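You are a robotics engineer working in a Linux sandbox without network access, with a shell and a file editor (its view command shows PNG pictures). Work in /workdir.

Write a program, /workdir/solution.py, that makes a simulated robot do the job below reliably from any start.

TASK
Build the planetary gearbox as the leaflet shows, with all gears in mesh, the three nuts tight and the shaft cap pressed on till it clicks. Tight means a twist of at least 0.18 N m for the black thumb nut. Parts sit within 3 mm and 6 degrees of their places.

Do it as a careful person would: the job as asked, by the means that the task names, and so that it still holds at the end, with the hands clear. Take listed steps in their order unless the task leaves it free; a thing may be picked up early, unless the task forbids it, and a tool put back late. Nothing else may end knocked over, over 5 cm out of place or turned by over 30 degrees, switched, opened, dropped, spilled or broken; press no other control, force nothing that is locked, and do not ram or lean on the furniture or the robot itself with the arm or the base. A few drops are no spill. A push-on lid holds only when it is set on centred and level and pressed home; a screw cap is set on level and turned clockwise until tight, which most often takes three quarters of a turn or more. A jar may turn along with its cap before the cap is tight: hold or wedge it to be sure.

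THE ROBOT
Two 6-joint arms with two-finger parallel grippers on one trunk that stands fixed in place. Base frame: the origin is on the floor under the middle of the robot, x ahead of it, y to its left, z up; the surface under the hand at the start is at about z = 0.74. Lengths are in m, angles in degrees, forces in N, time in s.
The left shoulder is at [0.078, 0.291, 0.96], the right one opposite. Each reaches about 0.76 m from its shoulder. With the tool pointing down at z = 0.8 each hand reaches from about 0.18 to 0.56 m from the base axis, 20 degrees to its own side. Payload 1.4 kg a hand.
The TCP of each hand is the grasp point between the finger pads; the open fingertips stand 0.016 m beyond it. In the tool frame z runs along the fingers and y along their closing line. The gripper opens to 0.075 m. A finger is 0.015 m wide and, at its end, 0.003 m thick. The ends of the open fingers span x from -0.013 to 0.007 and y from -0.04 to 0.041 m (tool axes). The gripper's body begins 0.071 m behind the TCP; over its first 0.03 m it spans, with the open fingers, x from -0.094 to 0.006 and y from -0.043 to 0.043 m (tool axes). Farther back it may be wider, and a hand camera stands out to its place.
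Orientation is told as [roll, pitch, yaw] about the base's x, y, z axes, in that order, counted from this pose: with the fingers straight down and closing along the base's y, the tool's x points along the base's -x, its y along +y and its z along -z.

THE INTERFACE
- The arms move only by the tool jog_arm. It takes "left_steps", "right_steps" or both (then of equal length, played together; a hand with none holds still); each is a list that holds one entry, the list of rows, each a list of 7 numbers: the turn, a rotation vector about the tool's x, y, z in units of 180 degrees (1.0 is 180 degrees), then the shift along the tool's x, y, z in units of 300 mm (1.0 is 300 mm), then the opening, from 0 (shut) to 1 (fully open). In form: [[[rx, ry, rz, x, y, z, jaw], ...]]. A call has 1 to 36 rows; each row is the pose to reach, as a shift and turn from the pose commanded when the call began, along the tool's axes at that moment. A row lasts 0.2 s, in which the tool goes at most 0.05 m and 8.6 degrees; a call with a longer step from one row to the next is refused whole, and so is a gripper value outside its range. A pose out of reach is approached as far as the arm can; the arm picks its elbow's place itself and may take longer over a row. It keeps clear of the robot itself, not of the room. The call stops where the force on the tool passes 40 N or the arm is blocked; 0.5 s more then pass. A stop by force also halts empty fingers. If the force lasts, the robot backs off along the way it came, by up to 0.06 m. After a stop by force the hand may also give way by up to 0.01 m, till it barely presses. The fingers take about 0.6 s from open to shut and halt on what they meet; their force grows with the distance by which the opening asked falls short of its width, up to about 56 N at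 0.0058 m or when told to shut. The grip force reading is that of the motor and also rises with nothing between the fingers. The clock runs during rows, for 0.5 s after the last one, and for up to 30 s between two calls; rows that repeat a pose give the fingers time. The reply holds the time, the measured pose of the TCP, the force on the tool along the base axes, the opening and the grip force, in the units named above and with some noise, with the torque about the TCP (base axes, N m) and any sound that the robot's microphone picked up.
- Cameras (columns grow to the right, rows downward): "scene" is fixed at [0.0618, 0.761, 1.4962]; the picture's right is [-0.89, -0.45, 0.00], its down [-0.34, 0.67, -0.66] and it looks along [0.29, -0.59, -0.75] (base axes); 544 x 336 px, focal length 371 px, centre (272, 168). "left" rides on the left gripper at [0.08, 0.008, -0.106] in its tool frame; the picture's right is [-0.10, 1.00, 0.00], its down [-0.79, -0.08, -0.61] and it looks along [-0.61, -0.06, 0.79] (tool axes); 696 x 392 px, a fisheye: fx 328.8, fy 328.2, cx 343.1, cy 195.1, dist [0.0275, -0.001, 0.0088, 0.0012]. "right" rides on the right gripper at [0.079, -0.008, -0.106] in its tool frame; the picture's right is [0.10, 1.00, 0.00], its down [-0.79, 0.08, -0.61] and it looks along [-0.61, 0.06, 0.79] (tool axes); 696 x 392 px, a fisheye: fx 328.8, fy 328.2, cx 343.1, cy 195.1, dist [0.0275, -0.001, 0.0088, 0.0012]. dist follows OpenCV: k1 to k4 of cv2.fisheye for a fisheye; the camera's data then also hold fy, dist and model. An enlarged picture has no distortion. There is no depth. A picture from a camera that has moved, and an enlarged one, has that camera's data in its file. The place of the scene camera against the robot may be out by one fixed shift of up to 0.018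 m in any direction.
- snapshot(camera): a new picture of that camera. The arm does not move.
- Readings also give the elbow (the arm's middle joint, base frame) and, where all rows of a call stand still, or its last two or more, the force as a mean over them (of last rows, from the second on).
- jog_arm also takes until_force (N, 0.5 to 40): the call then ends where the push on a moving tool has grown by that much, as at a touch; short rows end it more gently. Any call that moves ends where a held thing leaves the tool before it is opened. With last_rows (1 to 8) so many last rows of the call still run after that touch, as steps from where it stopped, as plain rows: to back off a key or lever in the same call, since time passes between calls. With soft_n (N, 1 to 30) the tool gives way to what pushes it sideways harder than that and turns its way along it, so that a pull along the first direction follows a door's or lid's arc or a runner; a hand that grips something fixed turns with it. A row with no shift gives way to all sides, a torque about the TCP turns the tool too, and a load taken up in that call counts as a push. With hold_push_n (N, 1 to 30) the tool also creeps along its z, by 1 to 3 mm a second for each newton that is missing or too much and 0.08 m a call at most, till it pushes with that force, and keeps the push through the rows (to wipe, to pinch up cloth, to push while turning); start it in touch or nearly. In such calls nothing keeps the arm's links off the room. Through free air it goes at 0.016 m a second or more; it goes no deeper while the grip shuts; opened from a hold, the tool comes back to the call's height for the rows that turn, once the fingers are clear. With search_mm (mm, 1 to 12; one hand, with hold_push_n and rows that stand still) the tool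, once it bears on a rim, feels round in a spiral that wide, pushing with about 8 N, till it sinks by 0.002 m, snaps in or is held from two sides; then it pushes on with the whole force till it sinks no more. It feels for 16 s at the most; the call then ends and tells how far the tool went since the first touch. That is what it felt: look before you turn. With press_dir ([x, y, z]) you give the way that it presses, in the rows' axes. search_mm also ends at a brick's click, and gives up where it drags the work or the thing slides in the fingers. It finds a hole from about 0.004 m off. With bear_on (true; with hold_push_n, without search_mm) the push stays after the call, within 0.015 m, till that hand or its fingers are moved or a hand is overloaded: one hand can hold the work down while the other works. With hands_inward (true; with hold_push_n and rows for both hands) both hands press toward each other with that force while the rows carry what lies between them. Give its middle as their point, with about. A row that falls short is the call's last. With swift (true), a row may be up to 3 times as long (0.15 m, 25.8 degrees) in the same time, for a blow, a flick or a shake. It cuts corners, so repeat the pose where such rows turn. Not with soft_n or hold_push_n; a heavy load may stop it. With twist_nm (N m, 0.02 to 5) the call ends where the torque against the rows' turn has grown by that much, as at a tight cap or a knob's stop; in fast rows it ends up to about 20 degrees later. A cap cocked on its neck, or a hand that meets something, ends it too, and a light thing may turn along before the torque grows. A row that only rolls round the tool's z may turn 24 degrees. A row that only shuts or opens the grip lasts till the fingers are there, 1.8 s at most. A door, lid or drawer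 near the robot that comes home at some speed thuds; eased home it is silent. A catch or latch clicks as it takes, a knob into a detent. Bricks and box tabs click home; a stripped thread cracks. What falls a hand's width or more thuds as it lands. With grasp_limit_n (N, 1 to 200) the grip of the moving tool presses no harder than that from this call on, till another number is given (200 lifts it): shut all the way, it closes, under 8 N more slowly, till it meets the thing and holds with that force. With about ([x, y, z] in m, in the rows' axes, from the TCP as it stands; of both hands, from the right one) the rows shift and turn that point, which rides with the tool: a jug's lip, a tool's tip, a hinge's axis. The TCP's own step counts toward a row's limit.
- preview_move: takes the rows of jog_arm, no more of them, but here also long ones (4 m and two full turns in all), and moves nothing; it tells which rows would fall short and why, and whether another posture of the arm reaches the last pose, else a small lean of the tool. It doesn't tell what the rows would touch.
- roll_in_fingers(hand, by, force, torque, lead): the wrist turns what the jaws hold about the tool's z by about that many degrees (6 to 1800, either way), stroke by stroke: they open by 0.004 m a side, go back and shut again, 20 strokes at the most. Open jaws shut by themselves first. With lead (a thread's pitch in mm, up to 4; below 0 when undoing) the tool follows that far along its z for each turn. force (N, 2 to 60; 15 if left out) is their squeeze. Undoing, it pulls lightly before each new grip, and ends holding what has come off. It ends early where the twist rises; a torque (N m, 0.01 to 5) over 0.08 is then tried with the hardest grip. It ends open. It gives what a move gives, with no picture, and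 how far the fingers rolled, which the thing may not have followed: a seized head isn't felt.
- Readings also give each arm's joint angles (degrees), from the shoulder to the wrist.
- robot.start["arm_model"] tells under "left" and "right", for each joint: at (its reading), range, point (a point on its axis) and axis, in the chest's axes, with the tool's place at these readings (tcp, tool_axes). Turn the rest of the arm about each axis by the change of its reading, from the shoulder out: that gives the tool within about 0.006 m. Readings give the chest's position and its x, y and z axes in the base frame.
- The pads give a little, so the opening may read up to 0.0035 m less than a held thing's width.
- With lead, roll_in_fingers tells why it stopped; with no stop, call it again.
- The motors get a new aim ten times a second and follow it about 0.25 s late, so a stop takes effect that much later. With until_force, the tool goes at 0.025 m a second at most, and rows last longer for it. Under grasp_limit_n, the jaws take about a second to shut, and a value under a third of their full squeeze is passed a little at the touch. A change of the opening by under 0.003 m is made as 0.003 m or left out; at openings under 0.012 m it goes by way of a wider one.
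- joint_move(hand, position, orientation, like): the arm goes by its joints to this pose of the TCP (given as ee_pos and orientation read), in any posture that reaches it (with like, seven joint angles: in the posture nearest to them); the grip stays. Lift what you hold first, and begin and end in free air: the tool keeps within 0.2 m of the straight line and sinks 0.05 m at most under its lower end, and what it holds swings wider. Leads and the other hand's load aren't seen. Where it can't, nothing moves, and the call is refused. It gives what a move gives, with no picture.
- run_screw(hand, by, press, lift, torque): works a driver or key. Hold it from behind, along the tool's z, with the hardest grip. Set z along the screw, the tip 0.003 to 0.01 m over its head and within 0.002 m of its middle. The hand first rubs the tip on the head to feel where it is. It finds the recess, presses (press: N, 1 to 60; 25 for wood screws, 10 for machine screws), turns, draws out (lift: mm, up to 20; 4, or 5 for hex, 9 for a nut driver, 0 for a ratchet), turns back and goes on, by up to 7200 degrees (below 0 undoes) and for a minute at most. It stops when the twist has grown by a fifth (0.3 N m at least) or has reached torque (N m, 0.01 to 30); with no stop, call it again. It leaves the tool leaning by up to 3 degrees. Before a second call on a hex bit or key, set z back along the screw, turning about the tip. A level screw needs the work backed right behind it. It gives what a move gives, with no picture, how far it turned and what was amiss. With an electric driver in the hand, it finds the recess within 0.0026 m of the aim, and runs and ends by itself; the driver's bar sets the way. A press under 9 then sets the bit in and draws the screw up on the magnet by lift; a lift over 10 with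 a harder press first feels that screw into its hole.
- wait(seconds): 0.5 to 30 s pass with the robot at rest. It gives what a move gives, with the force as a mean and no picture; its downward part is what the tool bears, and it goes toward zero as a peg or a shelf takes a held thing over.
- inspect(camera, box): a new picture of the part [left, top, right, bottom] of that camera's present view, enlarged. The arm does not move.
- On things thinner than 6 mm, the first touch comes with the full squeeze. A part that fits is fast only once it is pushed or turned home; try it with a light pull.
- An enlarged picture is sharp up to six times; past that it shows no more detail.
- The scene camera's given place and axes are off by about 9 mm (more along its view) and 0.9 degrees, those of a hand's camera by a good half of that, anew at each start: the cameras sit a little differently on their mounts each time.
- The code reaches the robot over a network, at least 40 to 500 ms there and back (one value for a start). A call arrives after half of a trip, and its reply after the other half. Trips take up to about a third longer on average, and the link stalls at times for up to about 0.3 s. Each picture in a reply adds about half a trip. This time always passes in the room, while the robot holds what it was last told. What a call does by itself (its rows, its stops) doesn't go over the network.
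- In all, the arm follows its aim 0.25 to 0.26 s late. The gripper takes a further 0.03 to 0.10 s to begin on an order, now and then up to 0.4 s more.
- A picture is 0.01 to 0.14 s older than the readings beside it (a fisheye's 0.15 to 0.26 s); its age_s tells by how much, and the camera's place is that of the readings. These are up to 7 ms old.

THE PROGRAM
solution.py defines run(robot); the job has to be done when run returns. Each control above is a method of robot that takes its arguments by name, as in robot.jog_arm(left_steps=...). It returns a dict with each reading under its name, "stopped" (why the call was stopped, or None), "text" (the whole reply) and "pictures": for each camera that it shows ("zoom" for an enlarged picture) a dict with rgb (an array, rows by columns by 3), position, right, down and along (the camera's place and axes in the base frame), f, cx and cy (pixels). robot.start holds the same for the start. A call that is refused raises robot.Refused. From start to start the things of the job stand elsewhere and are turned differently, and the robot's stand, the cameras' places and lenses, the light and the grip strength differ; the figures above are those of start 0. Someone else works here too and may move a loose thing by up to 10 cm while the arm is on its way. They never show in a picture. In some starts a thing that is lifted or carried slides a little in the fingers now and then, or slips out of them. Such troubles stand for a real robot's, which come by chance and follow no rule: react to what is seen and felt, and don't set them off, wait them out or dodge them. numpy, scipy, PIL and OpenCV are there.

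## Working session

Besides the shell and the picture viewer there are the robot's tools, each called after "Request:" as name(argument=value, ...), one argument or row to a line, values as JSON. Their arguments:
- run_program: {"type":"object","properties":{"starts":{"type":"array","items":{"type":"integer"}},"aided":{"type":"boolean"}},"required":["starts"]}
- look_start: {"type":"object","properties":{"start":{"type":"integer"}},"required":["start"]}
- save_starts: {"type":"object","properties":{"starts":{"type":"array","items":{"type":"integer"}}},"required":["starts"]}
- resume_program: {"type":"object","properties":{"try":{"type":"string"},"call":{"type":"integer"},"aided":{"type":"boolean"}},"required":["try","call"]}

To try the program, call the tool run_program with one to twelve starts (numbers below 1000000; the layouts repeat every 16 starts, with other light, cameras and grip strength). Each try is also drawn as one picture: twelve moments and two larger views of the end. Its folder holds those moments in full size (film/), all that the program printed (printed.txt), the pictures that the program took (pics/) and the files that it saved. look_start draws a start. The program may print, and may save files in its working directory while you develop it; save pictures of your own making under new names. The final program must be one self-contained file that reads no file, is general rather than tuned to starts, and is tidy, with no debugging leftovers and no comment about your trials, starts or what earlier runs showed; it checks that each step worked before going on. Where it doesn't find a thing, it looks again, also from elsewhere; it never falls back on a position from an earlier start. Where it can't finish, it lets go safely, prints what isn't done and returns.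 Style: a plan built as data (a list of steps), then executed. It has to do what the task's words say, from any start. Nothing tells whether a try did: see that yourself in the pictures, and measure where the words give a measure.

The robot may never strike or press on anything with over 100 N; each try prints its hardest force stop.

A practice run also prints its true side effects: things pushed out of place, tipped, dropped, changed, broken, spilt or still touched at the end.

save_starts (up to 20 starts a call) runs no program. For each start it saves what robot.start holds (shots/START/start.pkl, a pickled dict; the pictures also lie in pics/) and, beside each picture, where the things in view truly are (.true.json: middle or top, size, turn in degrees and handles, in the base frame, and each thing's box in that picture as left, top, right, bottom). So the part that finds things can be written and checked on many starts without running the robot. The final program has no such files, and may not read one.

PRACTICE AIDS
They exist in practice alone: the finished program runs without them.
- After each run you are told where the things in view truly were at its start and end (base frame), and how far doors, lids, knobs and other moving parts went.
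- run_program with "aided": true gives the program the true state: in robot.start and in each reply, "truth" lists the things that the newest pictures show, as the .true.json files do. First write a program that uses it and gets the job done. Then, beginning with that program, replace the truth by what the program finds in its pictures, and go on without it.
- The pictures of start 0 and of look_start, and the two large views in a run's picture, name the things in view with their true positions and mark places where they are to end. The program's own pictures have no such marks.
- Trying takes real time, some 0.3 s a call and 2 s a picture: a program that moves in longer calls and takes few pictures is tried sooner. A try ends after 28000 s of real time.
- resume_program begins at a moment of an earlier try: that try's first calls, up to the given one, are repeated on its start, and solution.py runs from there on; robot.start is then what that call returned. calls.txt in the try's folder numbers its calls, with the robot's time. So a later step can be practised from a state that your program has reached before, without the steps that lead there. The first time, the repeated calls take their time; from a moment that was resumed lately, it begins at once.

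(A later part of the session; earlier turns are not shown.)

```bash
cd /workdir && cat src/k_fasten.py src/m_plan.py z_main.py m_dev.py f1.py
```

```text
# ------------------------------------------------------------------ nuts and cap

THREAD, PITCH = 6.0, 1.0  # how far a nut runs down its post, and how far in a turn
TWIST = 0.3  # N m
STROKE_STEP, LONGEST_STROKE, LAST_STROKES = 7.5, 165.0, 30.0
BEAR_DOWN = 11.0  # how far below a nut the hand aims to hold the gearbox still with its weight
OPEN_TO_SWING = 20.0


class Fitter(Workshop):
    """Adds the moves that make things fast."""

    def best_stroke(self, nut):
        """The arm, the grip and the falling yaws of the longest stroke round a nut."""
        room, seat = Room([body for body in self.bodies if body is not nut]), nut.seat
        xy, _, width, tips = GRIPS["nut"][0]
        strokes = []
        for arm, tilt in itertools.product(self.arms, TILTS[:5]):
            grip = Grip(xy, 90, width, tips, tilt)
            yaws = arm.bearing(seat.at(0)[:3, 3]) - yaw_of(seat.at(0)) + np.arange(LONGEST_STROKE / 2, -90, -STROKE_STEP)
            free = [room.rate(arm, seat.at(yaw, -THREAD) @ grip.hold, width + OPEN_TO_SWING, 0.5)[0] < 2 for yaw in yaws]
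            for is_free, run in itertools.groupby(zip(free, yaws), key=lambda pair: pair[0]):
                run = [yaw for _, yaw in run]
                if is_free and len(run) > 4:
                    strokes.append((len(run) - abs(tilt - 10) / 6 + (arm is self.working), arm, grip, run))
        if not strokes:
            raise Trouble("no hand has room to turn the nut")
        return max(strokes, key=lambda stroke: stroke[0])[1:]

    def tighten(self):
        """Turns the last nut down its thread, stroke by stroke, until it twice withstands the twist."""
        nut = self.seated[-1]
        seat, (arm, grip, yaws) = nut.seat, self.best_stroke(nut)
        dlog("STROKE", arm.side, grip.tilt, yaws[0], yaws[-1])

        def tool(yaw, above=0.0):
            return seat.at(yaw, nut.local()[2, 3] - seat.place[2] + above) @ grip.hold

        self.use(arm).opening = grip.width + OPEN_TO_SWING
        self.travel(arm, tool(yaws[0], 25), rest=2)
        self.watch(arm, seat, nut)
        arm.move(tool(yaws[0]), stride=8, rest=2)
        withstood = 0
        for stroke in itertools.count():
            arm.set_opening(0)
            if not arm.holds(grip.width):
                raise Trouble("the grip on the nut missed")
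            to_go = 360 * THREAD / PITCH - nut.wound
            last = withstood or to_go < 2 * STROKE_STEP
            if last:
                arm.move(tool(yaws[0], -BEAR_DOWN), stride=4, rest=2)
            ahead = [yaw for yaw in yaws[1:] if yaws[0] - yaw < (LAST_STROKES + 1 if last else to_go)]
            reply = arm.move(*(tool(yaw, -BEAR_DOWN if last else -1.5) for yaw in ahead),
                             swing=4 if last else 8, dwell=0, twist_nm=TWIST)
            turn = wrap(-yaw_of(inverse(seat.at(yaws[0])) @ arm.at() @ inverse(grip.hold)) - 90) + 90
            withstood = withstood + 1 if reply["stopped"] else 0
            dlog("stroke", stroke, "to go %.0f" % to_go, "by %.1f" % turn, withstood, reply["stopped"], nut.local()[2, 3])
            nut.wound += turn
            nut.anchor = nut.anchor @ upright(-UP * PITCH * turn / 360, -turn)
            back = [tool(yaw) for yaw in np.linspace(yaws[0] - turn, yaws[0], int(abs(turn) / 21) + 2)]
            arm.follow([*back[:1] * (3 if last else 0), grip.width + OPEN_TO_SWING, *back[1:]], rest=2, swift=True)
            if last or stroke % 4 == 3:
                before = yaw_of(self.base.at())
                self.belief.loosen(nut.slot, [0, 0, 0.3, 0, 0, 9])
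                self.watch(arm, seat, nut)
                withstood += wrap(before - yaw_of(self.base.at())) > 4
                if norm(difference(arm.aim(), tool(yaws[0]))) > 3:
                    arm.move(tool(yaws[0]), stride=8, rest=2)
            if withstood >= 2 or to_go < -540:
                break
        self.rise(arm)
        dlog("tight at", nut.local()[:3, 3])
        if withstood < 2 or nut.local()[2, 3] > seat.place[2] - THREAD + 1.5:
            raise Trouble("the nut doesn't come tight")

    def clicked(self):
        return any("snap" in sound or "click" in sound for arm in self.arms for sound in arm.heard)

    def press_cap(self):
        """Presses the cap, which rests on the shaft, straight down until it clicks."""
        cap = self.seated[-1]
        if self.clicked():
            return
        for _, _, arm, grip in takings(self.arms, self.bodies, [cap])[:1]:
            self.grasp(arm, cap, grip)
            held = arm.at()
            for depth in (10, 16, 22):
                if not self.clicked():
                    arm.move(shifted(held, -depth * UP), stride=2.5, rest=3)
            arm.follow([*arm.line(arm.aim(), held, 5, 7), held, grip.width + OPEN_TO_LEAVE], rest=0)
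            self.rise(arm)
        if not self.clicked():
            raise Trouble("the cap hasn't clicked")
# ------------------------------------------------------------------ the plan


def on_posts(z):
    return lambda shop: [Seat(shop.base, np.r_[polar(POST_CIRCLE, a), z], ANY_YAW, POST_TOP) for a in THIRDS]


def on_shaft(z):
    return lambda shop: [Seat(shop.base, z * UP, ANY_YAW, SHAFT_TOP)]


def over_posts(z):
    return lambda shop: [Seat(shop.base, z * UP, THIRDS, POST_TOP)]


def last_seated(shop, kind):
    return [body for body in shop.seated if body.kind == kind][-1]


def on_pins(kind, z):
    """Planets on a carrier's pins, turned so that their teeth meet the gaps of the ring."""
    def seats(shop):
        host = last_seated(shop, kind)
        phase = -3 * yaw_of(host.local())
        return [Seat(host, np.r_[polar(PIN_CIRCLE, a), z], phase + np.arange(0, 360, 30), z + 18) for a in THIRDS]
    return seats


def between_planets(kind, z):
    """A sun gear on the shaft, turned so that its teeth meet the gaps of a carrier's planets."""
    return lambda shop: [Seat(shop.base, z * UP, 4 * yaw_of(last_seated(shop, kind).local()) + np.arange(0, 360, 30), SHAFT_TOP)]


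def on_hexagon(shop):
    return [Seat(last_seated(shop, "sun"), 36 * UP, range(30, 360, 60), 47)]


PLAN = [  # what is done, by which move, and with what
    ("finding the parts", Fitter.survey),
    ("standing the base within reach", Fitter.draw_base_near),
    *3 * [("a spacer on a post", Fitter.fit, "spacer", on_posts(14))],
    ("the red carrier on the shaft", Fitter.fit, "red carrier", on_shaft(14)),
    ("the lower ring gear", Fitter.fit, "ring", over_posts(24)),
    *3 * [("a lower planet", Fitter.fit, "planet", on_pins("red carrier", 10))],
    ("the yellow carrier", Fitter.fit, "yellow carrier", between_planets("red carrier", 24)),
    ("the upper ring gear", Fitter.fit, "ring", over_posts(52)),
    *3 * [("an upper planet", Fitter.fit, "planet", on_pins("yellow carrier", 28))],
    ("the sun gear", Fitter.fit, "sun", between_planets("yellow carrier", 52)),
    ("the bridge", Fitter.fit, "bridge", over_posts(80)),
    *3 * [("a nut on a post", Fitter.fit, "nut", on_posts(94)), ("tightening a nut", Fitter.tighten)],
    ("the crank", Fitter.fit, "crank", on_hexagon),
    ("the cap on the shaft", Fitter.fit, "cap", on_shaft(99.5)),
    ("pressing the cap home", Fitter.press_cap),
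]
KIT = ["base", *(step[2] for step in PLAN if step[1] is Fitter.fit)]
ATTEMPTS = 6


def perform(shop, name, move, *details):
    """Does one step, setting things right and trying again after a trouble. Returns whether it is done."""
    for attempt in range(ATTEMPTS):
        try:
            if attempt:
                shop.recover()
            move(shop, *details)
            return True
        except (Trouble, shop.left.robot.Refused) as trouble:
            print(f"{name}: {trouble}")
    return False


def run(robot):
    shop, steps = Fitter(robot, KIT), list(PLAN)
    while steps and perform(shop, *steps[0]):
        steps.pop(0)
    shop.leave()
    print("not done: " + ", ".join(step[0] for step in steps) if steps else "the gearbox is built")
import traceback
def truth_line():
    t=getattr(DEV,'truth',None)
    return '; '.join(f"{x['name']} {np.array(x.get('middle',x.get('top')))*1000}" for x in t) if t else ''
def run(robot):
    robot=Counting(robot)
    cfg=dict(resume=None,stop=99,extra=None,keep=(),attempts=4); cfg['t0']=robot.start.get('time',999); exec(open('/workdir/cfg.py').read(),cfg); DEV.keep=cfg['keep']
    if cfg['resume']:
        Arm.heard=[]
        shop=restore('/workdir/runs/'+cfg['resume'],robot)
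        for a in shop.arms:
            if a.side+'_ee_pos' in robot.start: a.read(robot.start)
        if cfg.get('fix'): exec(open('/workdir/'+cfg['fix']).read(),globals()); fix(shop)
    else: shop=Fitter(robot,KIT); shop.k=0
    ok=True
    while ok and shop.k<min(cfg['stop'],len(PLAN)):
        name,move,*details=PLAN[shop.k]; ok=False
        for attempt in range(getattr(shop,'attempt',0),cfg['attempts']):
            shop.attempt=attempt; save(shop,f'state_{shop.k:02d}_c{DEV.calls}.pkl'); dlog('STEP',shop.k,name,attempt or '')
            try:
                if attempt: shop.recover()
                move(shop,*details); ok=True; break
            except (Trouble,robot.Refused) as e:
                print(DEV.calls,name,':',e); dlog('TROUBLE',repr(e))
        shop.k+=ok; shop.attempt=0
        if shop.k==1: dump(shop)
    save(shop,f'state_{shop.k:02d}_c{DEV.calls}.pkl')
    if cfg['extra']: exec(open('/workdir/'+cfg['extra']).read(),globals()); extra(shop,robot)
    dump(shop); shop.leave()
    if DEV.keep: pickle.dump(DEV.views,open('views.pkl','wb'))
    print('steps done',shop.k,'of',len(PLAN),'cpu %.0f'%time.process_time())
def fix(shop):
    shop.__class__=Fitter
    shop.sizes={k:shop.belief.add([SIZE_ERROR])[0] for k in SHAPES}
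    for a in shop.arms: a.command=a.reading
    for b in list(shop.seated):
        if b.kind not in TURNING:
            p=b.local()[:3,3]; z={'spacer':14,'ring':24 if p[2]<40 else 52,'bridge':80}[b.kind]
            xy=min((polar(62,a) for a in THIRDS),key=lambda q:norm(q-p[:2])) if b.kind=='spacer' else (0,0)
            shop.base.shape=shop.base.shape.joined(b.shape,upright((*xy,z))); shop.bodies.remove(b)
    for b in [b for b in shop.bodies if b.kind=='nut']: b.attach(None,shifted(b.at(),UP*(744-b.at()[2,3])),[3,3,1,.2,.2,5])
    shop.vacant=[]; shop.k=17
    for a in shop.arms: a.trim=np.zeros(3); a.heard=[]; a.grip=None
    for b in shop.bodies+shop.seated: b.home=b.at(); b.seat=None; b.wound=0.0
```

```bash
cd /workdir && cat src/f_arm.py src/g_spots.py
```

```text
# ------------------------------------------------------------------ what is believed of the arms and the parts


class Trouble(Exception):
    """A step didn't go as meant."""


class Belief:
    """One Gaussian over all the small corrections: the arms' errors and the places of the parts."""

    def __init__(self):
        self.mean, self.spread = np.zeros(0), np.zeros((0, 0))

    def add(self, sigmas):
        slot = np.arange(len(sigmas)) + len(self.mean)
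        self.mean = np.r_[self.mean, np.zeros(len(sigmas))]
        self.spread = block_diag(self.spread, np.diag(np.square(sigmas)))
        return slot

    def renew(self, slot, sigmas, kept=0.0):
        """Forgets all but a share of what was known of some corrections."""
        self.mean[slot] *= kept
        self.spread[slot] *= kept
        self.spread[:, slot] *= kept
        self.loosen(slot, np.sqrt(1 - kept ** 2) * np.asarray(sigmas))

    def loosen(self, slot, sigmas):
        self.spread[slot, slot] += np.square(sigmas)

    def derive(self, slot, slopes, sigmas):
        """Makes some corrections stand for a linear function of all of them, and then some."""
        change = np.eye(len(self.mean))
        change[slot] = slopes
        self.mean[slot], self.spread = 0, change @ self.spread @ change.T
        self.loosen(slot, sigmas)

    def slopes(self, seen, slots):
        """How the pose that the function seen returns is nudged by each correction."""
        now, slopes = seen(), np.zeros((6, len(self.mean)))
        for k in set(slots):
            self.mean[k] += 1e-3
            slopes[:, k] = difference(seen(), now) / 1e-3
            self.mean[k] -= 1e-3
        return slopes

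    def absorb(self, slopes, before, step, after):
        """Takes in that a pose, expected with the spread before, lay a step away with the spread after."""
        gain = self.spread @ slopes.T @ np.linalg.inv(before)
        self.mean += gain @ step
        self.spread -= gain @ (before - after) @ gain.T
        self.spread = (self.spread + self.spread.T) / 2


class Body:
    """A part, at a pose that is told from what it rests on: the room, another part or a hand."""

    def __init__(self, belief, kind):
        self.belief, self.kind, self.shape = belief, kind, SHAPES[kind]
        self.slot = belief.add(np.zeros(6))
        self.parent, self.anchor = None, pose()
        self.home, self.seat, self.wound = None, None, 0.0  # where it was found, where it sits, degrees screwed on

    def attach(self, parent, at, sigmas):
        self.parent, self.anchor = parent, inverse(parent.at()) @ at if parent else at
        self.belief.renew(self.slot, sigmas)

    def gripped(self, arm, centre, sigmas):
        """Passes into a hand, whose fingers push a point of the part into the middle between them."""
        slopes = self.belief.slopes(lambda: inverse(arm.at()) @ self.at(), [*arm.slots(), *self.slots()])
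        held = inverse(arm.at()) @ self.at()
        closing = held[1, :3]
        slopes[:3] -= np.outer(closing, closing @ slopes[:3])
        self.parent, self.anchor = arm, shifted(held, (0, -apply(held, centre)[1], 0))
        self.belief.derive(self.slot, slopes, sigmas)

    def local(self):
        return nudged(self.anchor, self.belief.mean[self.slot])

    def at(self):
        return self.parent.at() @ self.local() if self.parent else self.local()

    def slots(self):
        return [*self.slot, *(self.parent.slots() if self.parent else ())]


# ------------------------------------------------------------------ the arms

UPPER_ARM, FOREARM, WRIST, ELBOW_OFFSET = 264.0, 252.3, 73.9, 13.75
TOOL_FROM_WRIST = np.array([44.0, 0.0, 166.4])
ARM_ERRORS = [8, 8, 5, 1, 1, 0.5, 0.3, 0.6, 0.6, 2.5, 1.5, 3, 1.5, 1.5]  # footing, joint zeros, sag of the wrist
MOUNT_ERRORS = [4.5, 4.5, 7, 0.5, 0.5, 0.5]
JOINT_PLAY = [0.08, 0.04, 0.05, 0.08, 0.08, 0.1]


def unit(degrees, a, b):
    return np.cos(np.radians(degrees)) * a + np.sin(np.radians(degrees)) * b


def arccos(value):
    return np.degrees(np.arccos(np.clip(value, -1, 1)))


def arctan(y, x):
    return np.degrees(np.arctan2(y, x))


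def camera_of(picture):
    axes = Rotation.from_matrix(np.c_[picture["right"], picture["down"], picture["along"]])
    return pose(1000 * np.asarray(picture["position"]), axes.as_matrix())


class Arm:
    """An arm that is told true poses; it commands the readings that its learnt errors call for."""

    def __init__(self, robot, side, belief):
        self.robot, self.side, self.belief = robot, side, belief
        self.sign = 1 if side == "left" else -1
        self.shoulder = 1000 * np.array(robot.start["chest position"]) + (60, 300 * self.sign, 0)
        self.errors, self.mount_error, self.play = (belief.add(s) for s in (ARM_ERRORS, MOUNT_ERRORS, JOINT_PLAY))
        self.heard = []
        self.read(robot.start)
        self.lens = robot.start["pictures"].get(side) or robot.snapshot(camera=side)["pictures"][side]
        self.mount = inverse(self.reading) @ camera_of(self.lens)
        self.command, self.trim, self.opening = self.reading, np.zeros(3), JAW
        self.load, self.grip = None, None

    def read(self, reply):
        bank, pitch, yaw = reply[self.side + "_orientation"]
        self.reading = pose(1000 * np.array(reply[self.side + "_ee_pos"]), attitude(yaw, -pitch, bank))
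        self.gap = 1000 * reply[self.side + "_finger_gap"]
        self.force = np.array(reply[self.side + "_contact_force"])
        self.torque = np.array(reply[self.side + "_wrist_torque"])
        self.heard += [line for line in reply["text"].splitlines() if line.startswith("heard")]

    def posture(self, tool):
        """The bend of elbow and wrist and the roll for a reading of the tool, and each joint's point and axis."""
        x, _, z = tool[:3, :3].T
        wrist = apply(tool, -TOOL_FROM_WRIST)
        out = (wrist - self.shoulder) * (1, 1, 0)
        out /= norm(out)
        across = np.array([-out[1], out[0], 0])
        pitch = arctan(z @ out, z[2]) % 360
        shoulder, knuckle = self.shoulder + 20 * out, wrist - WRIST * unit(pitch, UP, out)
        span = knuckle - shoulder
        bend = arccos((span @ span - UPPER_ARM ** 2 - FOREARM ** 2) / (2 * UPPER_ARM * FOREARM))
        rise = arctan(span @ out, span[2]) - arccos((UPPER_ARM ** 2 + span @ span - FOREARM ** 2) / (2 * UPPER_ARM * norm(span)))
        swing = unit(pitch + 90, UP, out)
        roll = arctan(x @ np.cross(z, swing), x @ swing)
        axes = [(self.shoulder, UP), (shoulder, across), (shoulder + UPPER_ARM * unit(rise, UP, out), across),
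                (knuckle, across), (wrist, swing), (wrist, z)]
        return (bend, pitch - rise - bend - ELBOW_OFFSET, roll), axes

    def true(self, reading):
        """Where the tool really is at a reading."""
        errors = self.belief.mean[self.errors]
        _, axes = self.posture(reading)
        weight_at = apply(reading, (-44, 0, -96))
        sag = [errors[12 + k] * np.cross(weight_at - point, -0.009 * UP) @ axis for k, (point, axis) in enumerate(axes[3:5])]
        turns = errors[6:12] + self.belief.mean[self.play] + [0, 0, 0, *sag, 0]
        for (point, axis), turn in zip(axes[::-1], turns[::-1]):
            reading = turned(reading, axis * turn, point)
        return shifted(turned(reading, errors[3:6], self.shoulder), errors[:3])

    def reading_for(self, tool, rounds=3):
        reading = tool
        for _ in range(rounds):
            reading = reading @ inverse(self.true(reading)) @ tool
        return reading

    def ease(self, tool):
        """Degrees to spare before a joint's limit at a true pose; below zero it is out of reach."""
        reading = self.reading_for(tool, 1)
        (bend, pitch, roll), _ = self.posture(reading)
        if reading[0, 3] < 170:
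            return -90.0
        return min(bend - 14, 148 - bend, 86 - abs(pitch), 115 - abs(roll))

    def at(self):
        return self.true(self.reading)

    def slots(self):
        return [*self.errors, *self.play]

    def camera(self):
        return self.at() @ nudged(self.mount, self.belief.mean[self.mount_error])

    def bearing(self, point):
        return arctan(*(point - self.shoulder)[1::-1])

    def aim(self):
        """The true pose that was last asked for."""
        return self.true(shifted(self.command, -self.trim))

    def make_up_for_lag(self):
        """Aims the next moves off to the side by most of the lag that the arm shows in free air."""
        self.trim = self.trim + 0.7 * (self.command[:3, 3] - self.trim - self.reading[:3, 3]) * (1, 1, 0)

    def holds(self, width):
        return 0.85 * width - 3 < self.gap < 1.1 * width + 2

    def follow(self, path, rest=1, **options):
        """Goes through true poses and openings of the fingers, one a row, and returns the last reply."""
        start, reading, aims = self.reading, self.command, []
        for entry in [*path, *path[-1:] * rest]:
            if np.isscalar(entry):
                self.opening = float(np.clip(entry, 0, JAW))
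            else:
                reading = shifted(self.reading_for(entry), self.trim)
            aims.append((reading, self.opening))
        while aims:
            steps = [(difference(reading, self.command), opening) for reading, opening in aims[:36]]
            count = next((k for k, (step, _) in enumerate(steps) if norm(step[3:]) > 168), len(steps))
            rows = [[*step[3:] / 180, *step[:3] / 300, opening / JAW] for step, opening in steps[:count]]
            reply = self.robot.jog_arm(**{self.side + "_steps": [rows]}, **options)
            self.read(reply)
            self.command, aims = (self.reading, []) if reply["stopped"] else (aims[count - 1][0], aims[count:])
        if norm(difference(self.reading, self.command)) > 14 and norm(self.force) < 12:
            self.command = self.reading
        self.belief.renew(self.play, JOINT_PLAY, 0.85 * np.exp(-norm(difference(self.reading, start)) / 100))
        if self.load and self.opening == 0 and self.gap < 0.85 * self.grip.width - 3:
            raise Trouble(f"the {self.load.kind} has slipped from the fingers")
        return reply

    def line(self, start, end, stride, swing):
        """Poses from start to end, at most a stride (mm) and a swing (degrees) apart."""
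        a, b = angles_of(start), angles_of(end)
        for angles, tool in ((a, start), (b, end)):
            angles[0] = self.bearing(tool[:3, 3]) + wrap(angles[0] - self.bearing(tool[:3, 3]))
        count = int(max(norm(end[:3, 3] - start[:3, 3]) / stride, norm(b - a) / swing)) + 1
        return [pose(start[:3, 3] + t * (end[:3, 3] - start[:3, 3]), attitude(*(a + t * (b - a))))
                for t in np.arange(1, count + 1) / count]

    def move(self, *stations, stride=30.0, swing=7.0, dwell=1, **options):
        """Goes in straight lines through some poses, dwelling at each for some rows."""
        path, here = [], self.aim()
        for station in stations:
            if norm(difference(station, here)) > 0.5 or (station is stations[-1] and not path):
                path += [*path[-1:] * dwell, *self.line(here, station, stride, swing)]
                here = station
        return self.follow(path, **options)

    def set_opening(self, opening):
        self.follow([opening], rest=0)

    def pixels(self, points):
        """Where points show in the fisheye's picture."""
        seen = apply(inverse(self.camera()), points)
        aside = norm(seen[..., :2]) + 1e-9
        angle = np.arctan2(aside, seen[..., 2])
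        angle = angle * np.polyval([*self.lens["dist"][::-1], 1], angle ** 2)
        return (angle / aside)[..., None] * seen[..., :2] * (self.lens["f"], self.lens["fy"]) + (self.lens["cx"], self.lens["cy"])

    def picture(self, reply, name):
        self.reading = pose(self.reading[:3, 3], (camera_of(reply["pictures"][name]) @ inverse(self.mount))[:3, :3])
        return reply["pictures"][name]

    def overview(self):
        return self.picture(self.robot.snapshot(camera=self.side), self.side)["rgb"]

    def look(self, point, radius):
        """An enlarged picture of the ball round a point, or of the nearest that the camera sees."""
        size = np.array(self.lens["rgb"].shape[1::-1])
        half = np.clip(self.lens["f"] * np.arctan2(radius, norm(point - self.camera()[:3, 3])), 58, size[1] / 2)
        middle = np.clip(self.pixels(point), half, size - half)
        zoom = self.picture(self.robot.inspect(camera=self.side, box=[int(v) for v in (*(middle - half), *(middle + half))]), "zoom")
        return View(zoom["rgb"], zoom["f"], zoom["cx"], zoom["cy"], self.camera())
# ------------------------------------------------------------------ spotting things in wide pictures

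TABLE = 740.0
HUES = {"red": (-25, 12), "orange": (9, 31), "yellow": (33, 66), "blue": (180, 225)}
CELL = 1.5
GROUND = np.stack(np.meshgrid(np.arange(170, 860, CELL), np.arange(-620, 760, CELL), [TABLE + 10], indexing="ij"), -1)[:, :, 0]


def disc(radius):
    return cv2.getStructuringElement(cv2.MORPH_ELLIPSE, (2 * int(radius) + 1,) * 2)


def outlines(mask):
    return cv2.findContours(mask, cv2.RETR_EXTERNAL, cv2.CHAIN_APPROX_SIMPLE)[0]


def colour_masks(rgb, scale, valid=Ellipsis):
    """Which pixels have each of the kit's colours; scale is in pixels to the millimetre."""
    rgb = np.asarray(rgb, np.float32)
    hue, saturation, value = cv2.split(cv2.cvtColor(rgb, cv2.COLOR_RGB2HSV))
    palest = rgb.min(2)
    small = cv2.resize(palest, None, fx=0.25 / scale, fy=0.25 / scale, interpolation=cv2.INTER_AREA)
    backdrop = cv2.resize(cv2.medianBlur(small.astype(np.uint8), 15), palest.shape[::-1])
    level = np.percentile(value[valid], 80)
    masks = {name: (wrap(hue - (low + high) / 2) ** 2 < (high - low) ** 2 / 4) & (value > 0.25 * level)
             & (saturation > (0.45 if name == "blue" else 0.68)) for name, (low, high) in HUES.items()}
    masks["white"] = (palest > 1.2 * backdrop + 3) & (saturation < 0.42) & (value > 0.7 * level)
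    masks["black"] = (value < 0.38 * level) & (saturation < 0.6)
    return masks


class Overview:
    """A fisheye picture laid out on the table, as if seen from straight above."""

    def __init__(self, arm):
        wide = arm.overview()
        pixels = arm.pixels(GROUND).astype(np.float32)
        self.camera = arm.camera()
        self.rgb = cv2.remap(wide, pixels, None, cv2.INTER_LINEAR)
        coarse, eye = GROUND[::4, ::4], self.camera[:3, 3]
        hidden = np.any([block.hides(apply(inverse(at), coarse.reshape(-1, 3)), apply(inverse(at), eye))
                         for block, at in hand_blocks(arm.at(), arm.gap)], 0).reshape(coarse.shape[:2])
        hidden = cv2.resize(cv2.dilate(hidden.astype(np.uint8), disc(2)), GROUND.shape[1::-1]) > 0
        self.valid = (~hidden & (norm(GROUND - eye) < 620) & (pixels > 2).all(2) & (pixels < np.array(wide.shape[1::-1]) - 3).all(2)
                      & (norm(pixels - (arm.lens["cx"], arm.lens["cy"])) < 0.5 * wide.shape[1]))

    def spots(self):
        """Patches in the kit's colours on plain ground: colour, width (mm) and place in the camera's frame."""
        masks = colour_masks(self.rgb, 1 / CELL, self.valid)
        coloured = cv2.dilate(np.any(list(masks.values()), 0).astype(np.uint8), disc(1)) > 0
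        found = []
        for colour, mask in masks.items():
            mask = cv2.morphologyEx((mask & self.valid).astype(np.uint8), cv2.MORPH_CLOSE, disc(4 if colour == "black" else 2))
            cv2.drawContours(mask, outlines(mask), -1, 1, cv2.FILLED)
            for outline in outlines(cv2.morphologyEx(mask, cv2.MORPH_OPEN, disc(5 if colour == "black" else 1))):
                (column, row), radius = cv2.minEnclosingCircle(outline)
                fill = cv2.contourArea(cv2.convexHull(outline)) / (np.pi * radius ** 2)
                if not 9 < 2 * radius * CELL < 220 or fill < (0.3 if colour in HUES or radius * CELL > 18 else 0.45):
                    continue
                rim = np.clip(polar(radius + 4, np.arange(0, 360, 6)) + (row, column), 0, np.array(mask.shape) - 1)
                rim = tuple(rim.astype(int).T)
                if self.valid[rim].mean() > 0.5 and (radius * CELL > 55 or coloured[rim][self.valid[rim]].mean() < 0.3):
                    found.append((colour, 2 * radius * CELL, apply(inverse(self.camera), GROUND[int(row), int(column)])))
        return found
```

```bash
cd /workdir && cat src/h_scene.py src/i_ways.py src/c_parts.py
```

```text
# ------------------------------------------------------------------ finding the parts and keeping track of them

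GOOD_FIT, SURE_FIT = 0.5, 0.67
SAFE = TABLE + 150
SIZE_ERROR = 0.12
UNKNOWN_PLACE = [8, 8, 2.5, 0.2, 0.2, 60]  # sigmas of shift and turn
PUSHED = [8, 8, 0.5, 0.1, 0.1, 10]
HOME_SPOTS = {"left": (400, 400), "right": (400, -200)}
SEARCH_SPOTS = [(440, 110), (540, -180), (520, 420), (320, -280), (320, 480), (320, 230), (320, -40), (640, -220), (580, 200),
                (480, -420), (600, -30), (460, 600)]
CALIBRATION_VIEWS = [(-70, 0, -10), (-30, 15, 15), (30, -15, 15), (70, 0, -10)]  # turn, bank, least tilt


class Scene:
    """The two arms, the parts that have been found, and those that are still missing."""

    def __init__(self, robot, kinds):
        self.belief = Belief()
        self.left, self.right = self.arms = [Arm(robot, side, self.belief) for side in ("left", "right")]
        self.bodies, self.missing = [], [Body(self.belief, kind) for kind in kinds]
        self.base = next(body for body in self.missing if body.kind == "base")
        self.sizes = {kind: self.belief.add([SIZE_ERROR])[0] for kind in SHAPES}
        self.working = None

    def use(self, arm):
        """Gets the other arm out of the way."""
        if arm is not self.working:
            self.park(self.right if arm is self.left else self.left)
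            self.working = arm
        return arm

    def park(self, arm):
        self.travel(arm, pose((270, 440 * arm.sign, TABLE + 225), attitude(30 * arm.sign, 0)))

    def travel(self, arm, end, level=SAFE, **options):
        """Goes up to a safe level, across, and down to a pose."""
        ends = [shifted(tool, UP * max(level - tool[2, 3], 0)) for tool in (arm.at(), end)]
        arm.trim = np.zeros(3)
        if arm.move(*ends, end, stride=30 if arm.load else 42, **options)["stopped"]:
            raise Trouble("the arm was stopped on its way")

    def vantage(self, arm, point, distance, turn=0.0, bank=0.0, least_tilt=-10):
        """A pose at a safe height from which the camera sees a point clear of the fingers."""
        for tilt, farther in itertools.product(range(least_tilt, 50, 5), (0, 40, 80)):
            axes = attitude(arm.bearing(point) + turn, tilt, bank)
            tool = pose(point - axes @ ((distance + farther) * np.array([-0.33, 0, 0.944]) + arm.mount[:3, 3]), axes)
            if tool[2, 3] >= SAFE and arm.ease(tool) > 3:
                return tool
        return None

    def in_the_way(self, arm, body):
        """All that may hide a body from an arm's camera."""
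        here = body.at()[:3, 3]
        others = [(other.shape, other.at()) for other in self.bodies if other is not body]
        return [(shape, at) for shape, at in others if norm(at[:2, 3] - here[:2]) < 130] + hand_blocks(arm.at(), arm.gap)

    def apparent(self, arm, body):
        """A body's pose as a camera sees it: one that looks a little too small seems farther off."""
        at = body.at()
        ray = apply(at, UP * body.shape.height / 2) - arm.camera()[:3, 3]
        return shifted(at, ray * self.belief.mean[self.sizes[body.kind]] / body.shape.radius)

    def sight(self, arm, view, body):
        """Fits a body in a view. Returns the fit and a function that takes it into the belief."""
        view.camera, expected = arm.camera(), self.apparent(arm, body)
        slopes = self.belief.slopes(lambda: inverse(arm.camera()) @ self.apparent(arm, body),
                                    [*arm.slots(), *arm.mount_error, *body.slots(), self.sizes[body.kind]])
        ray = apply(inverse(expected), view.camera[:3, 3])
        before = slopes @ self.belief.spread @ slopes.T + spread_of(0.12, 0.05 + 4 / body.shape.radius)
        before[:3, :3] += np.outer(ray, ray) * (0.07 / body.shape.radius) ** 2
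        fit = best_fit(view, body.shape, expected, before, self.in_the_way(arm, body))
        return fit, lambda: self.belief.absorb(slopes, before, difference(fit.at, expected), fit.spread)

    def observe(self, arm, view, body):
        """Whether a body is seen about where it is believed to be; if so, the belief is sharpened."""
        fit, take = self.sight(arm, view, body)
        if fit.score >= GOOD_FIT:
            take()
        return fit.score >= GOOD_FIT

    def track(self, arm, view, body, drift):
        """Like observe, for a body that may have moved by about drift since it was last seen."""
        fit, take = self.sight(arm, view, body)
        if fit.score < SURE_FIT:
            spread = self.belief.spread.copy()
            self.belief.loosen(body.slot, drift)
            moved, take_moved = self.sight(arm, view, body)
            if moved.score > max(fit.score + 0.05, GOOD_FIT):
                fit, take = moved, take_moved
            else:
                self.belief.spread = spread
        if fit.score >= GOOD_FIT:
            take()
        return fit.score >= GOOD_FIT

    def lose(self, body):
        self.bodies.remove(body)
        self.missing.append(body)

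    def view_of(self, arm, body, extra=15):
        return arm.look(apply(body.at(), UP * body.shape.height / 3), max(body.shape.radius, body.shape.height / 2) + extra)

    def visit(self, arm, body, drift, distance=260, turn=0.0):
        """Goes to look at a body. Returns whether it was seen."""
        tool = self.vantage(arm, apply(body.at(), UP * body.shape.height / 3), distance, turn)
        if tool is not None:
            self.travel(self.use(arm), tool, rest=2)
        return tool is not None and self.track(arm, self.view_of(arm, body, 30), body, drift)

    def locate(self, body, drift):
        """Looks for a body about where it should be, from several sides; if that fails, it counts as missing."""
        arms = sorted(self.arms, key=lambda arm: norm(arm.shoulder - body.at()[:3, 3]) - 150 * (arm is self.working))
        if not any(self.visit(arm, body, drift, 240, turn) for arm in arms for turn in (0, 60, -60)):
            self.lose(body)
        return body in self.bodies

    def find_fingers(self, arm):
        """Learns how the camera sits from where it sees the open fingertips."""
        view = arm.look(apply(arm.at(), (0, 0, 8)), 52)
        slopes = self.belief.slopes(lambda: inverse(arm.camera()) @ arm.at(), arm.mount_error)
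        before = slopes @ self.belief.spread @ slopes.T + spread_of((0.5, 0.3, 0.5), 0.8)
        tips = Fingertips(arm.gap)
        fit = max((refine(view, tips, at, arm.at(), before, reach=2.5) for at in search(view, tips, arm.at(), 20, depth=18)),
                  key=lambda fit: fit.score)
        if fit.score >= GOOD_FIT:
            self.belief.absorb(slopes, before, difference(fit.at, arm.at()), fit.spread)

    def calibrate(self, arm, point):
        """Learns an arm's errors by looking at the largest part near a point from all sides."""
        near = [body for body in self.bodies if norm(body.at()[:2, 3] - point) < 230]
        for body in sorted(near, key=lambda body: norm(body.at()[:2, 3] - point) - 5 * body.shape.radius)[:1]:
            for turn, bank, tilt in CALIBRATION_VIEWS:
                tool = self.vantage(arm, body.at()[:3, 3], 290, turn, bank, tilt)
                if tool is not None:
                    self.travel(arm, tool, rest=2)
                    view = self.view_of(arm, body, 60)
                    for other in [body, *sorted(set(near) - {body}, key=lambda other: -other.shape.radius)]:
                        if view.inside(view.project(other.at()[:3, 3]), 50):
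                            self.observe(arm, view, other)

    def discover(self, arm, spot, kinds=SHAPES, turn=0.0):
        """Looks down on a spot of the table and takes in the missing parts round it."""
        spot = np.r_[spot, TABLE]
        tool = self.vantage(arm, spot, 350, turn - 0.7 * arm.bearing(spot), least_tilt=10)
        if tool is None:
            return
        self.travel(self.use(arm), tool, rest=2)
        for colour, width, seen in sorted(Overview(arm).spots(), key=lambda found: -found[1]):
            point, eye = apply(arm.camera(), seen), arm.camera()[:3, 3]
            wanted = {body.kind: body for body in self.missing if body.kind in kinds and body.shape.colour == colour
                      and body.shape.radius < width < 2.2 * body.shape.radius + body.shape.height + 8}
            known = "base" not in wanted and any(self.shows_at(body, colour, point, eye) for body in self.bodies)
            if wanted and not known and norm(point - spot) < 240:
                self.identify(arm, point, list(wanted.values()))

    @staticmethod
    def shows_at(body, colour, point, eye):
        """Whether a known body accounts for a patch of colour."""
        ray = (eye - point) / (eye - point)[2]
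        heights = body.at()[2, 3] + np.linspace(0, body.shape.height, 5) - point[2]
        miss = norm((point + np.outer(heights, ray) - body.at()[:3, 3])[:, :2]).min()
        return miss < (0.5 * body.shape.radius + 12 if colour == body.shape.colour else body.shape.radius)

    def identify(self, arm, point, wanted):
        """Looks closer at a patch of colour and takes it for the wanted part that fits it best, if any does."""
        view = arm.look(point, max(body.shape.radius + body.shape.height / 3 for body in wanted) + 25)
        trials = []
        for body in wanted:
            middle = view.on_level(view.project(point), TABLE + 2 + min(body.shape.height / 2, 0.3 * body.shape.radius + 12))
            body.attach(None, upright((*middle[:2], TABLE + 2.5), yaw_of(body.at())), UNKNOWN_PLACE)
            trials.append((*self.sight(arm, view, body), body))
        fit, _, body = max(trials, key=lambda trial: trial[0].score)
        if fit.score >= GOOD_FIT + 0.05 and fit.count > 0.55 * len(Outline(view, body.shape, fit.at).points):
            body.attach(None, upright((*fit.at[:2, 3], TABLE + 2.5), yaw_of(fit.at)), [20, 20, 2.5, 0.2, 0.2, 5])
            if self.observe(arm, view, body):
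                self.missing.remove(body)
                self.bodies.append(body)
                body.home = body.local() if body.home is None else body.home

    def arm_for(self, point):
        return min(self.arms, key=lambda arm: norm(arm.shoulder[:2] - point[:2]))

    def look_for(self, kinds, turn=0.0):
        """Searches the table for the missing parts of some kinds, first where they were last."""
        lasts = [body.at()[:2, 3] for body in self.missing if body.kind in kinds and body.home is not None]
        for spot in [*lasts, *sorted(SEARCH_SPOTS, key=lambda spot: norm(lasts[0] - spot) if lasts else 0)]:
            if any(body.kind in kinds for body in self.missing):
                self.discover(self.arm_for(spot), spot, kinds, turn)

    def find(self, kind):
        """Makes sure that every part of a kind is known, searching from other sides if need be."""
        for turn in (0, 50, -50):
            self.look_for([kind], turn)
        if any(body.kind == kind for body in self.missing):
            raise Trouble(f"a {kind} isn't to be found")

    def survey(self):
        """Learns both arms' errors and finds the whole kit."""
        for arm in (self.right, self.left):
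            self.use(arm).set_opening(JAW)
            spot = HOME_SPOTS[arm.side]
            self.travel(arm, self.vantage(arm, np.r_[spot, TABLE], 350), rest=2)
            self.find_fingers(arm)
            self.discover(arm, spot, set(SHAPES) - {"base"})
            self.calibrate(arm, spot)
        self.find("base")
        for arm in self.arms:
            self.visit(arm, self.base, PUSHED, 300)
        self.look_for(SHAPES)
# ------------------------------------------------------------------ choosing an arm, a grip and a way to the seat

NIP = np.array([0.5, 0.0, 12.5])
TILTS = (0, 10, 20, 28, 36, 44)
ROUND = range(0, 180, 15)
GRIPS = {  # where in the part, direction of closing, width, height of the fingertips
    "base": [((0, 0), a, 8, 92) for a in ROUND],
    "spacer": [((0, 0), a, 16, 2) for a in ROUND],
    "red carrier": [(polar(21, a), a + 90, 17, 2.5) for a in THIRDS],
    "yellow carrier": [(polar(21, a), a + 90, 17, 21) for a in THIRDS],
    "ring": [(polar(51, a + b), a + b, 6, 13.5) for a in THIRDS for b in (30, 45, 60, 75, 90)],
    "planet": [((0, 0), a, 16, 11.5) for a in ROUND],
    "sun": [((0, 0), a, 18, 23) for a in ROUND],
    "bridge": [(polar(r, a), a + 90, 18, 1.8) for a in THIRDS for r in (30, 42)],
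    "nut": [((0, 0), a, 26, 5) for a in ROUND],
    "crank": [((0, 0), a, 28, 2) for a in range(45, 136, 15)] + [((38, 0), a, 14, 16) for a in ROUND],
    "cap": [((0, 0), a, 18, 3.5) for a in ROUND],
}
OPEN_TO_TAKE, OPEN_TO_LEAVE = 15.0, 8.0


class Grip:
    """A way to hold a part: the tool's pose in the part's frame."""

    def __init__(self, xy, closing, width, tips, tilt):
        axes = attitude(closing - 90, tilt)
        depth = ((NIP - FINGER[0].corners) @ axes[2]).max()
        self.hold = pose(np.r_[xy, tips + depth] - axes @ NIP, axes)
        self.width, self.tips, self.tilt = width, tips, tilt


def grips_of(kind):
    return [Grip(xy, closing + flip, width, tips, tilt)
            for tilt in TILTS for xy, closing, width, tips in GRIPS[kind] for flip in (0, 180)]


class Seat:
    """Where a part is to go: a place in a host's frame, the yaws allowed there, and the top of what it slides onto."""

    def __init__(self, host, place, yaws, entry):
        self.host, self.place, self.yaws, self.entry = host, place, yaws, entry

    def at(self, yaw, above=0.0):
        local = upright(self.place + above * UP, yaw)
        return self.host.at() @ local if self.host else local

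    def depth(self):
        return self.entry - self.place[2]


class Room:
    """Rates poses of the hand among the things as they stand."""

    def __init__(self, bodies):
        self.points = np.vstack([apply(body.at(), body.shape.skin) for body in bodies])
        self.known = {}

    def rate(self, arm, tool, gap, most):
        """The strain of going down to a pose and the height at which the hand has to stop above it, at most `most`."""
        key = (arm.side, gap, *np.round(tool[:3].ravel(), 1))
            self.known[key] = np.inf, 0.0
            if arm.ease(tool) > 2:
                above = max(headroom(tool, gap, self.points, 2.0), TABLE - lowest_point(tool, gap))
                ease = min(arm.ease(shifted(tool, UP * rise)) for rise in (above, max(SAFE - tool[2, 3], 0)))
                if ease > 2:
                    self.known[key] = (max(22 - ease, 0) / 10) ** 2, above
        strain, above = self.known[key]
        return (strain + above / 7 if above <= most else np.inf), above

    def landing(self, arm, hold, width, seat):
        """The cost, yaw and height of the best way to let a held part into a seat."""
        rated = [(self.rate(arm, seat.at(yaw) @ hold, width + OPEN_TO_LEAVE, max(seat.depth() - 6, 1.5)), yaw) for yaw in seat.yaws]
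        return min((cost, yaw, above) for (cost, above), yaw in rated)


def takings(arms, bodies, candidates):
    """The ways to take one of some parts, cheapest first: cost, part, arm and grip."""
    room, found = Room(bodies), []
    for body, arm in itertools.product(candidates, arms):
        at = body.at()
        for grip in grips_of(body.kind) if norm(at[:2, 3] - arm.shoulder[:2]) < 720 else ():
            cost = ((grip.tilt - 10) / 12) ** 2 + room.rate(arm, at @ grip.hold, grip.width + OPEN_TO_TAKE, 1.0)[0]
            found += [(cost, body, arm, grip)] if cost < np.inf else []
    return sorted(found, key=lambda taking: taking[0])


def best_way(arms, bodies, candidates, seats):
    """The cheapest choice of part, arm, grip and seat; None if there is none."""
    room, least, best = Room([body for body in bodies if body not in candidates]), np.inf, None
    for cost, body, arm, grip in takings(arms, bodies, candidates):
        for seat in seats if cost < least else ():
            total = cost + room.landing(arm, grip.hold, grip.width, seat)[0]
            if total < least:
                least, best = total, (body, arm, grip, seat)
    dlog("WAY", best and (best[0].kind, best[1].side, best[2].tilt), "cost %.1f" % least)
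    return best
# ------------------------------------------------------------------ the kit (mm; z = 0 is a part's underside)

THIRDS = (0, 120, 240)
POST_CIRCLE, PIN_CIRCLE = 62.0, 30.0
PLATE_TOP, POST_TOP, SHAFT_TOP = 14.0, 100.0, 110.0


def spoke(start, end, half_width, degrees):
    tip = polar(half_width, np.linspace(-90, 90, 7)) + [end, 0]
    return rotated([(start, -half_width), *tip, (start, half_width)], degrees)


def wedge(r0, w0, r1, w1, degrees=0):
    return rotated([(r0, -w0), (r1, -w1), (r1, w1), (r0, w0)], degrees)


def pin(radius, at, z0, z1, step, bevel=1.0):
    return [Slab([circle(radius, at)], z0, z1 - bevel, step), Slab([circle(radius - bevel, at)], z1 - bevel - 0.5, z1, step)]


def gear(phase):
    tooth = [(11.6, -1.88), (14.2, -2.08), (17.1, -0.77), (17.1, 0.77), (14.2, 2.08), (11.6, 1.88)]
    return [Slab([np.vstack([rotated(tooth, phase + a) for a in range(0, 360, 30)])], 1.3, 8.6),
            Slab([circle(11.9)], 0.4, 9.8)]


def carrier(z):
    slabs = [Slab([circle(13), hole(4.4)], z + 0.5, z + 7.8)]
    for a in THIRDS:
        slabs += [Slab([spoke(8, PIN_CIRCLE, 8.48, a)], z + 0.5, z + 7.8), *pin(4, polar(PIN_CIRCLE, a), z + 7.8, z + 26.1, 0.7)]
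    return slabs


def hexagon(radius, phase):
    return polar(radius, np.arange(0, 360, 60) + phase)


FLUTES = np.arange(0, 360, 5)
SHAPES = {
    "base": Shape([Slab([circle(74.9)], 2.9, 12.9, 2.0, tone=-1),
                   Slab([wedge(42, 0.35, 49, 0.35, a) for a in range(0, 360, 15)], PLATE_TOP, PLATE_TOP + 0.01, 1.5, tone=1),
                   *pin(4, (0, 0), PLATE_TOP, SHAFT_TOP, 2.0),
                   *(s for a in THIRDS for s in pin(2.75, polar(POST_CIRCLE, a), PLATE_TOP, POST_TOP, 2.0, 0.8))],
                  120, "black"),
    "spacer": Shape([Slab([circle(8), hole(3.38)], 0.4, 9.55, 0.5)], 0, "white"),
    "red carrier": Shape(carrier(2), 120, "red"),
    "yellow carrier": Shape([*carrier(20), *gear(15), Slab([circle(8)], 9.8, 21)], 120, "yellow"),
    "ring": Shape([Slab([circle(53.95), hole(47.9)], 0.5, 27.45, 2.0),
                   *(Slab([spoke(52, POST_CIRCLE, 8, a), hole(3.3, polar(POST_CIRCLE, a))], 0.5, 27.45) for a in THIRDS),
                   Slab([wedge(43.2, 0.83, 48.1, 3.78, a) for a in range(5, 360, 10)], 1.4, 8.4, 1.5)], 120, "blue"),
    "planet": Shape([*gear(0), Slab([circle(8), hole(4.3)], 9.8, 18.7, 0.6)], 30, "orange"),
    "sun": Shape([*gear(15), Slab([circle(9)], 9.8, 34.7), Slab([hexagon(8.63, 0), hole(4.3)], 34.7, 46, 0.6)], 60, "white"),
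    "bridge": Shape([Slab([circle(19.95), hole(9.55)], 0.5, 7.8),
                     *(Slab([spoke(14, POST_CIRCLE, 8.97, a), hole(3.36, polar(POST_CIRCLE, a))], 0.5, 7.8, 1.2)
                       for a in THIRDS)], 120, "blue"),
    "nut": Shape([Slab([polar(12.35 + 0.4 * np.cos(np.radians(12 * FLUTES)), FLUTES), hole(3.4)], 4.5, 13.9, 0.7, tone=-1),
                  Slab([circle(8)], 0, 4.5, seen=False)], 30, "black"),
    "crank": Shape([Slab([circle(14), hexagon(8.94, 30)[::-1]], 0, 10.9), Slab([wedge(11, 6.9, 45, 6.9)], 0.2, 8.6),
                    Slab([circle(7, (38, 0))], 8.6, 30)], 360, "red"),
    "cap": Shape([Slab([circle(9)], 0.3, 13.5, 0.5)], 0, "white"),
}
```

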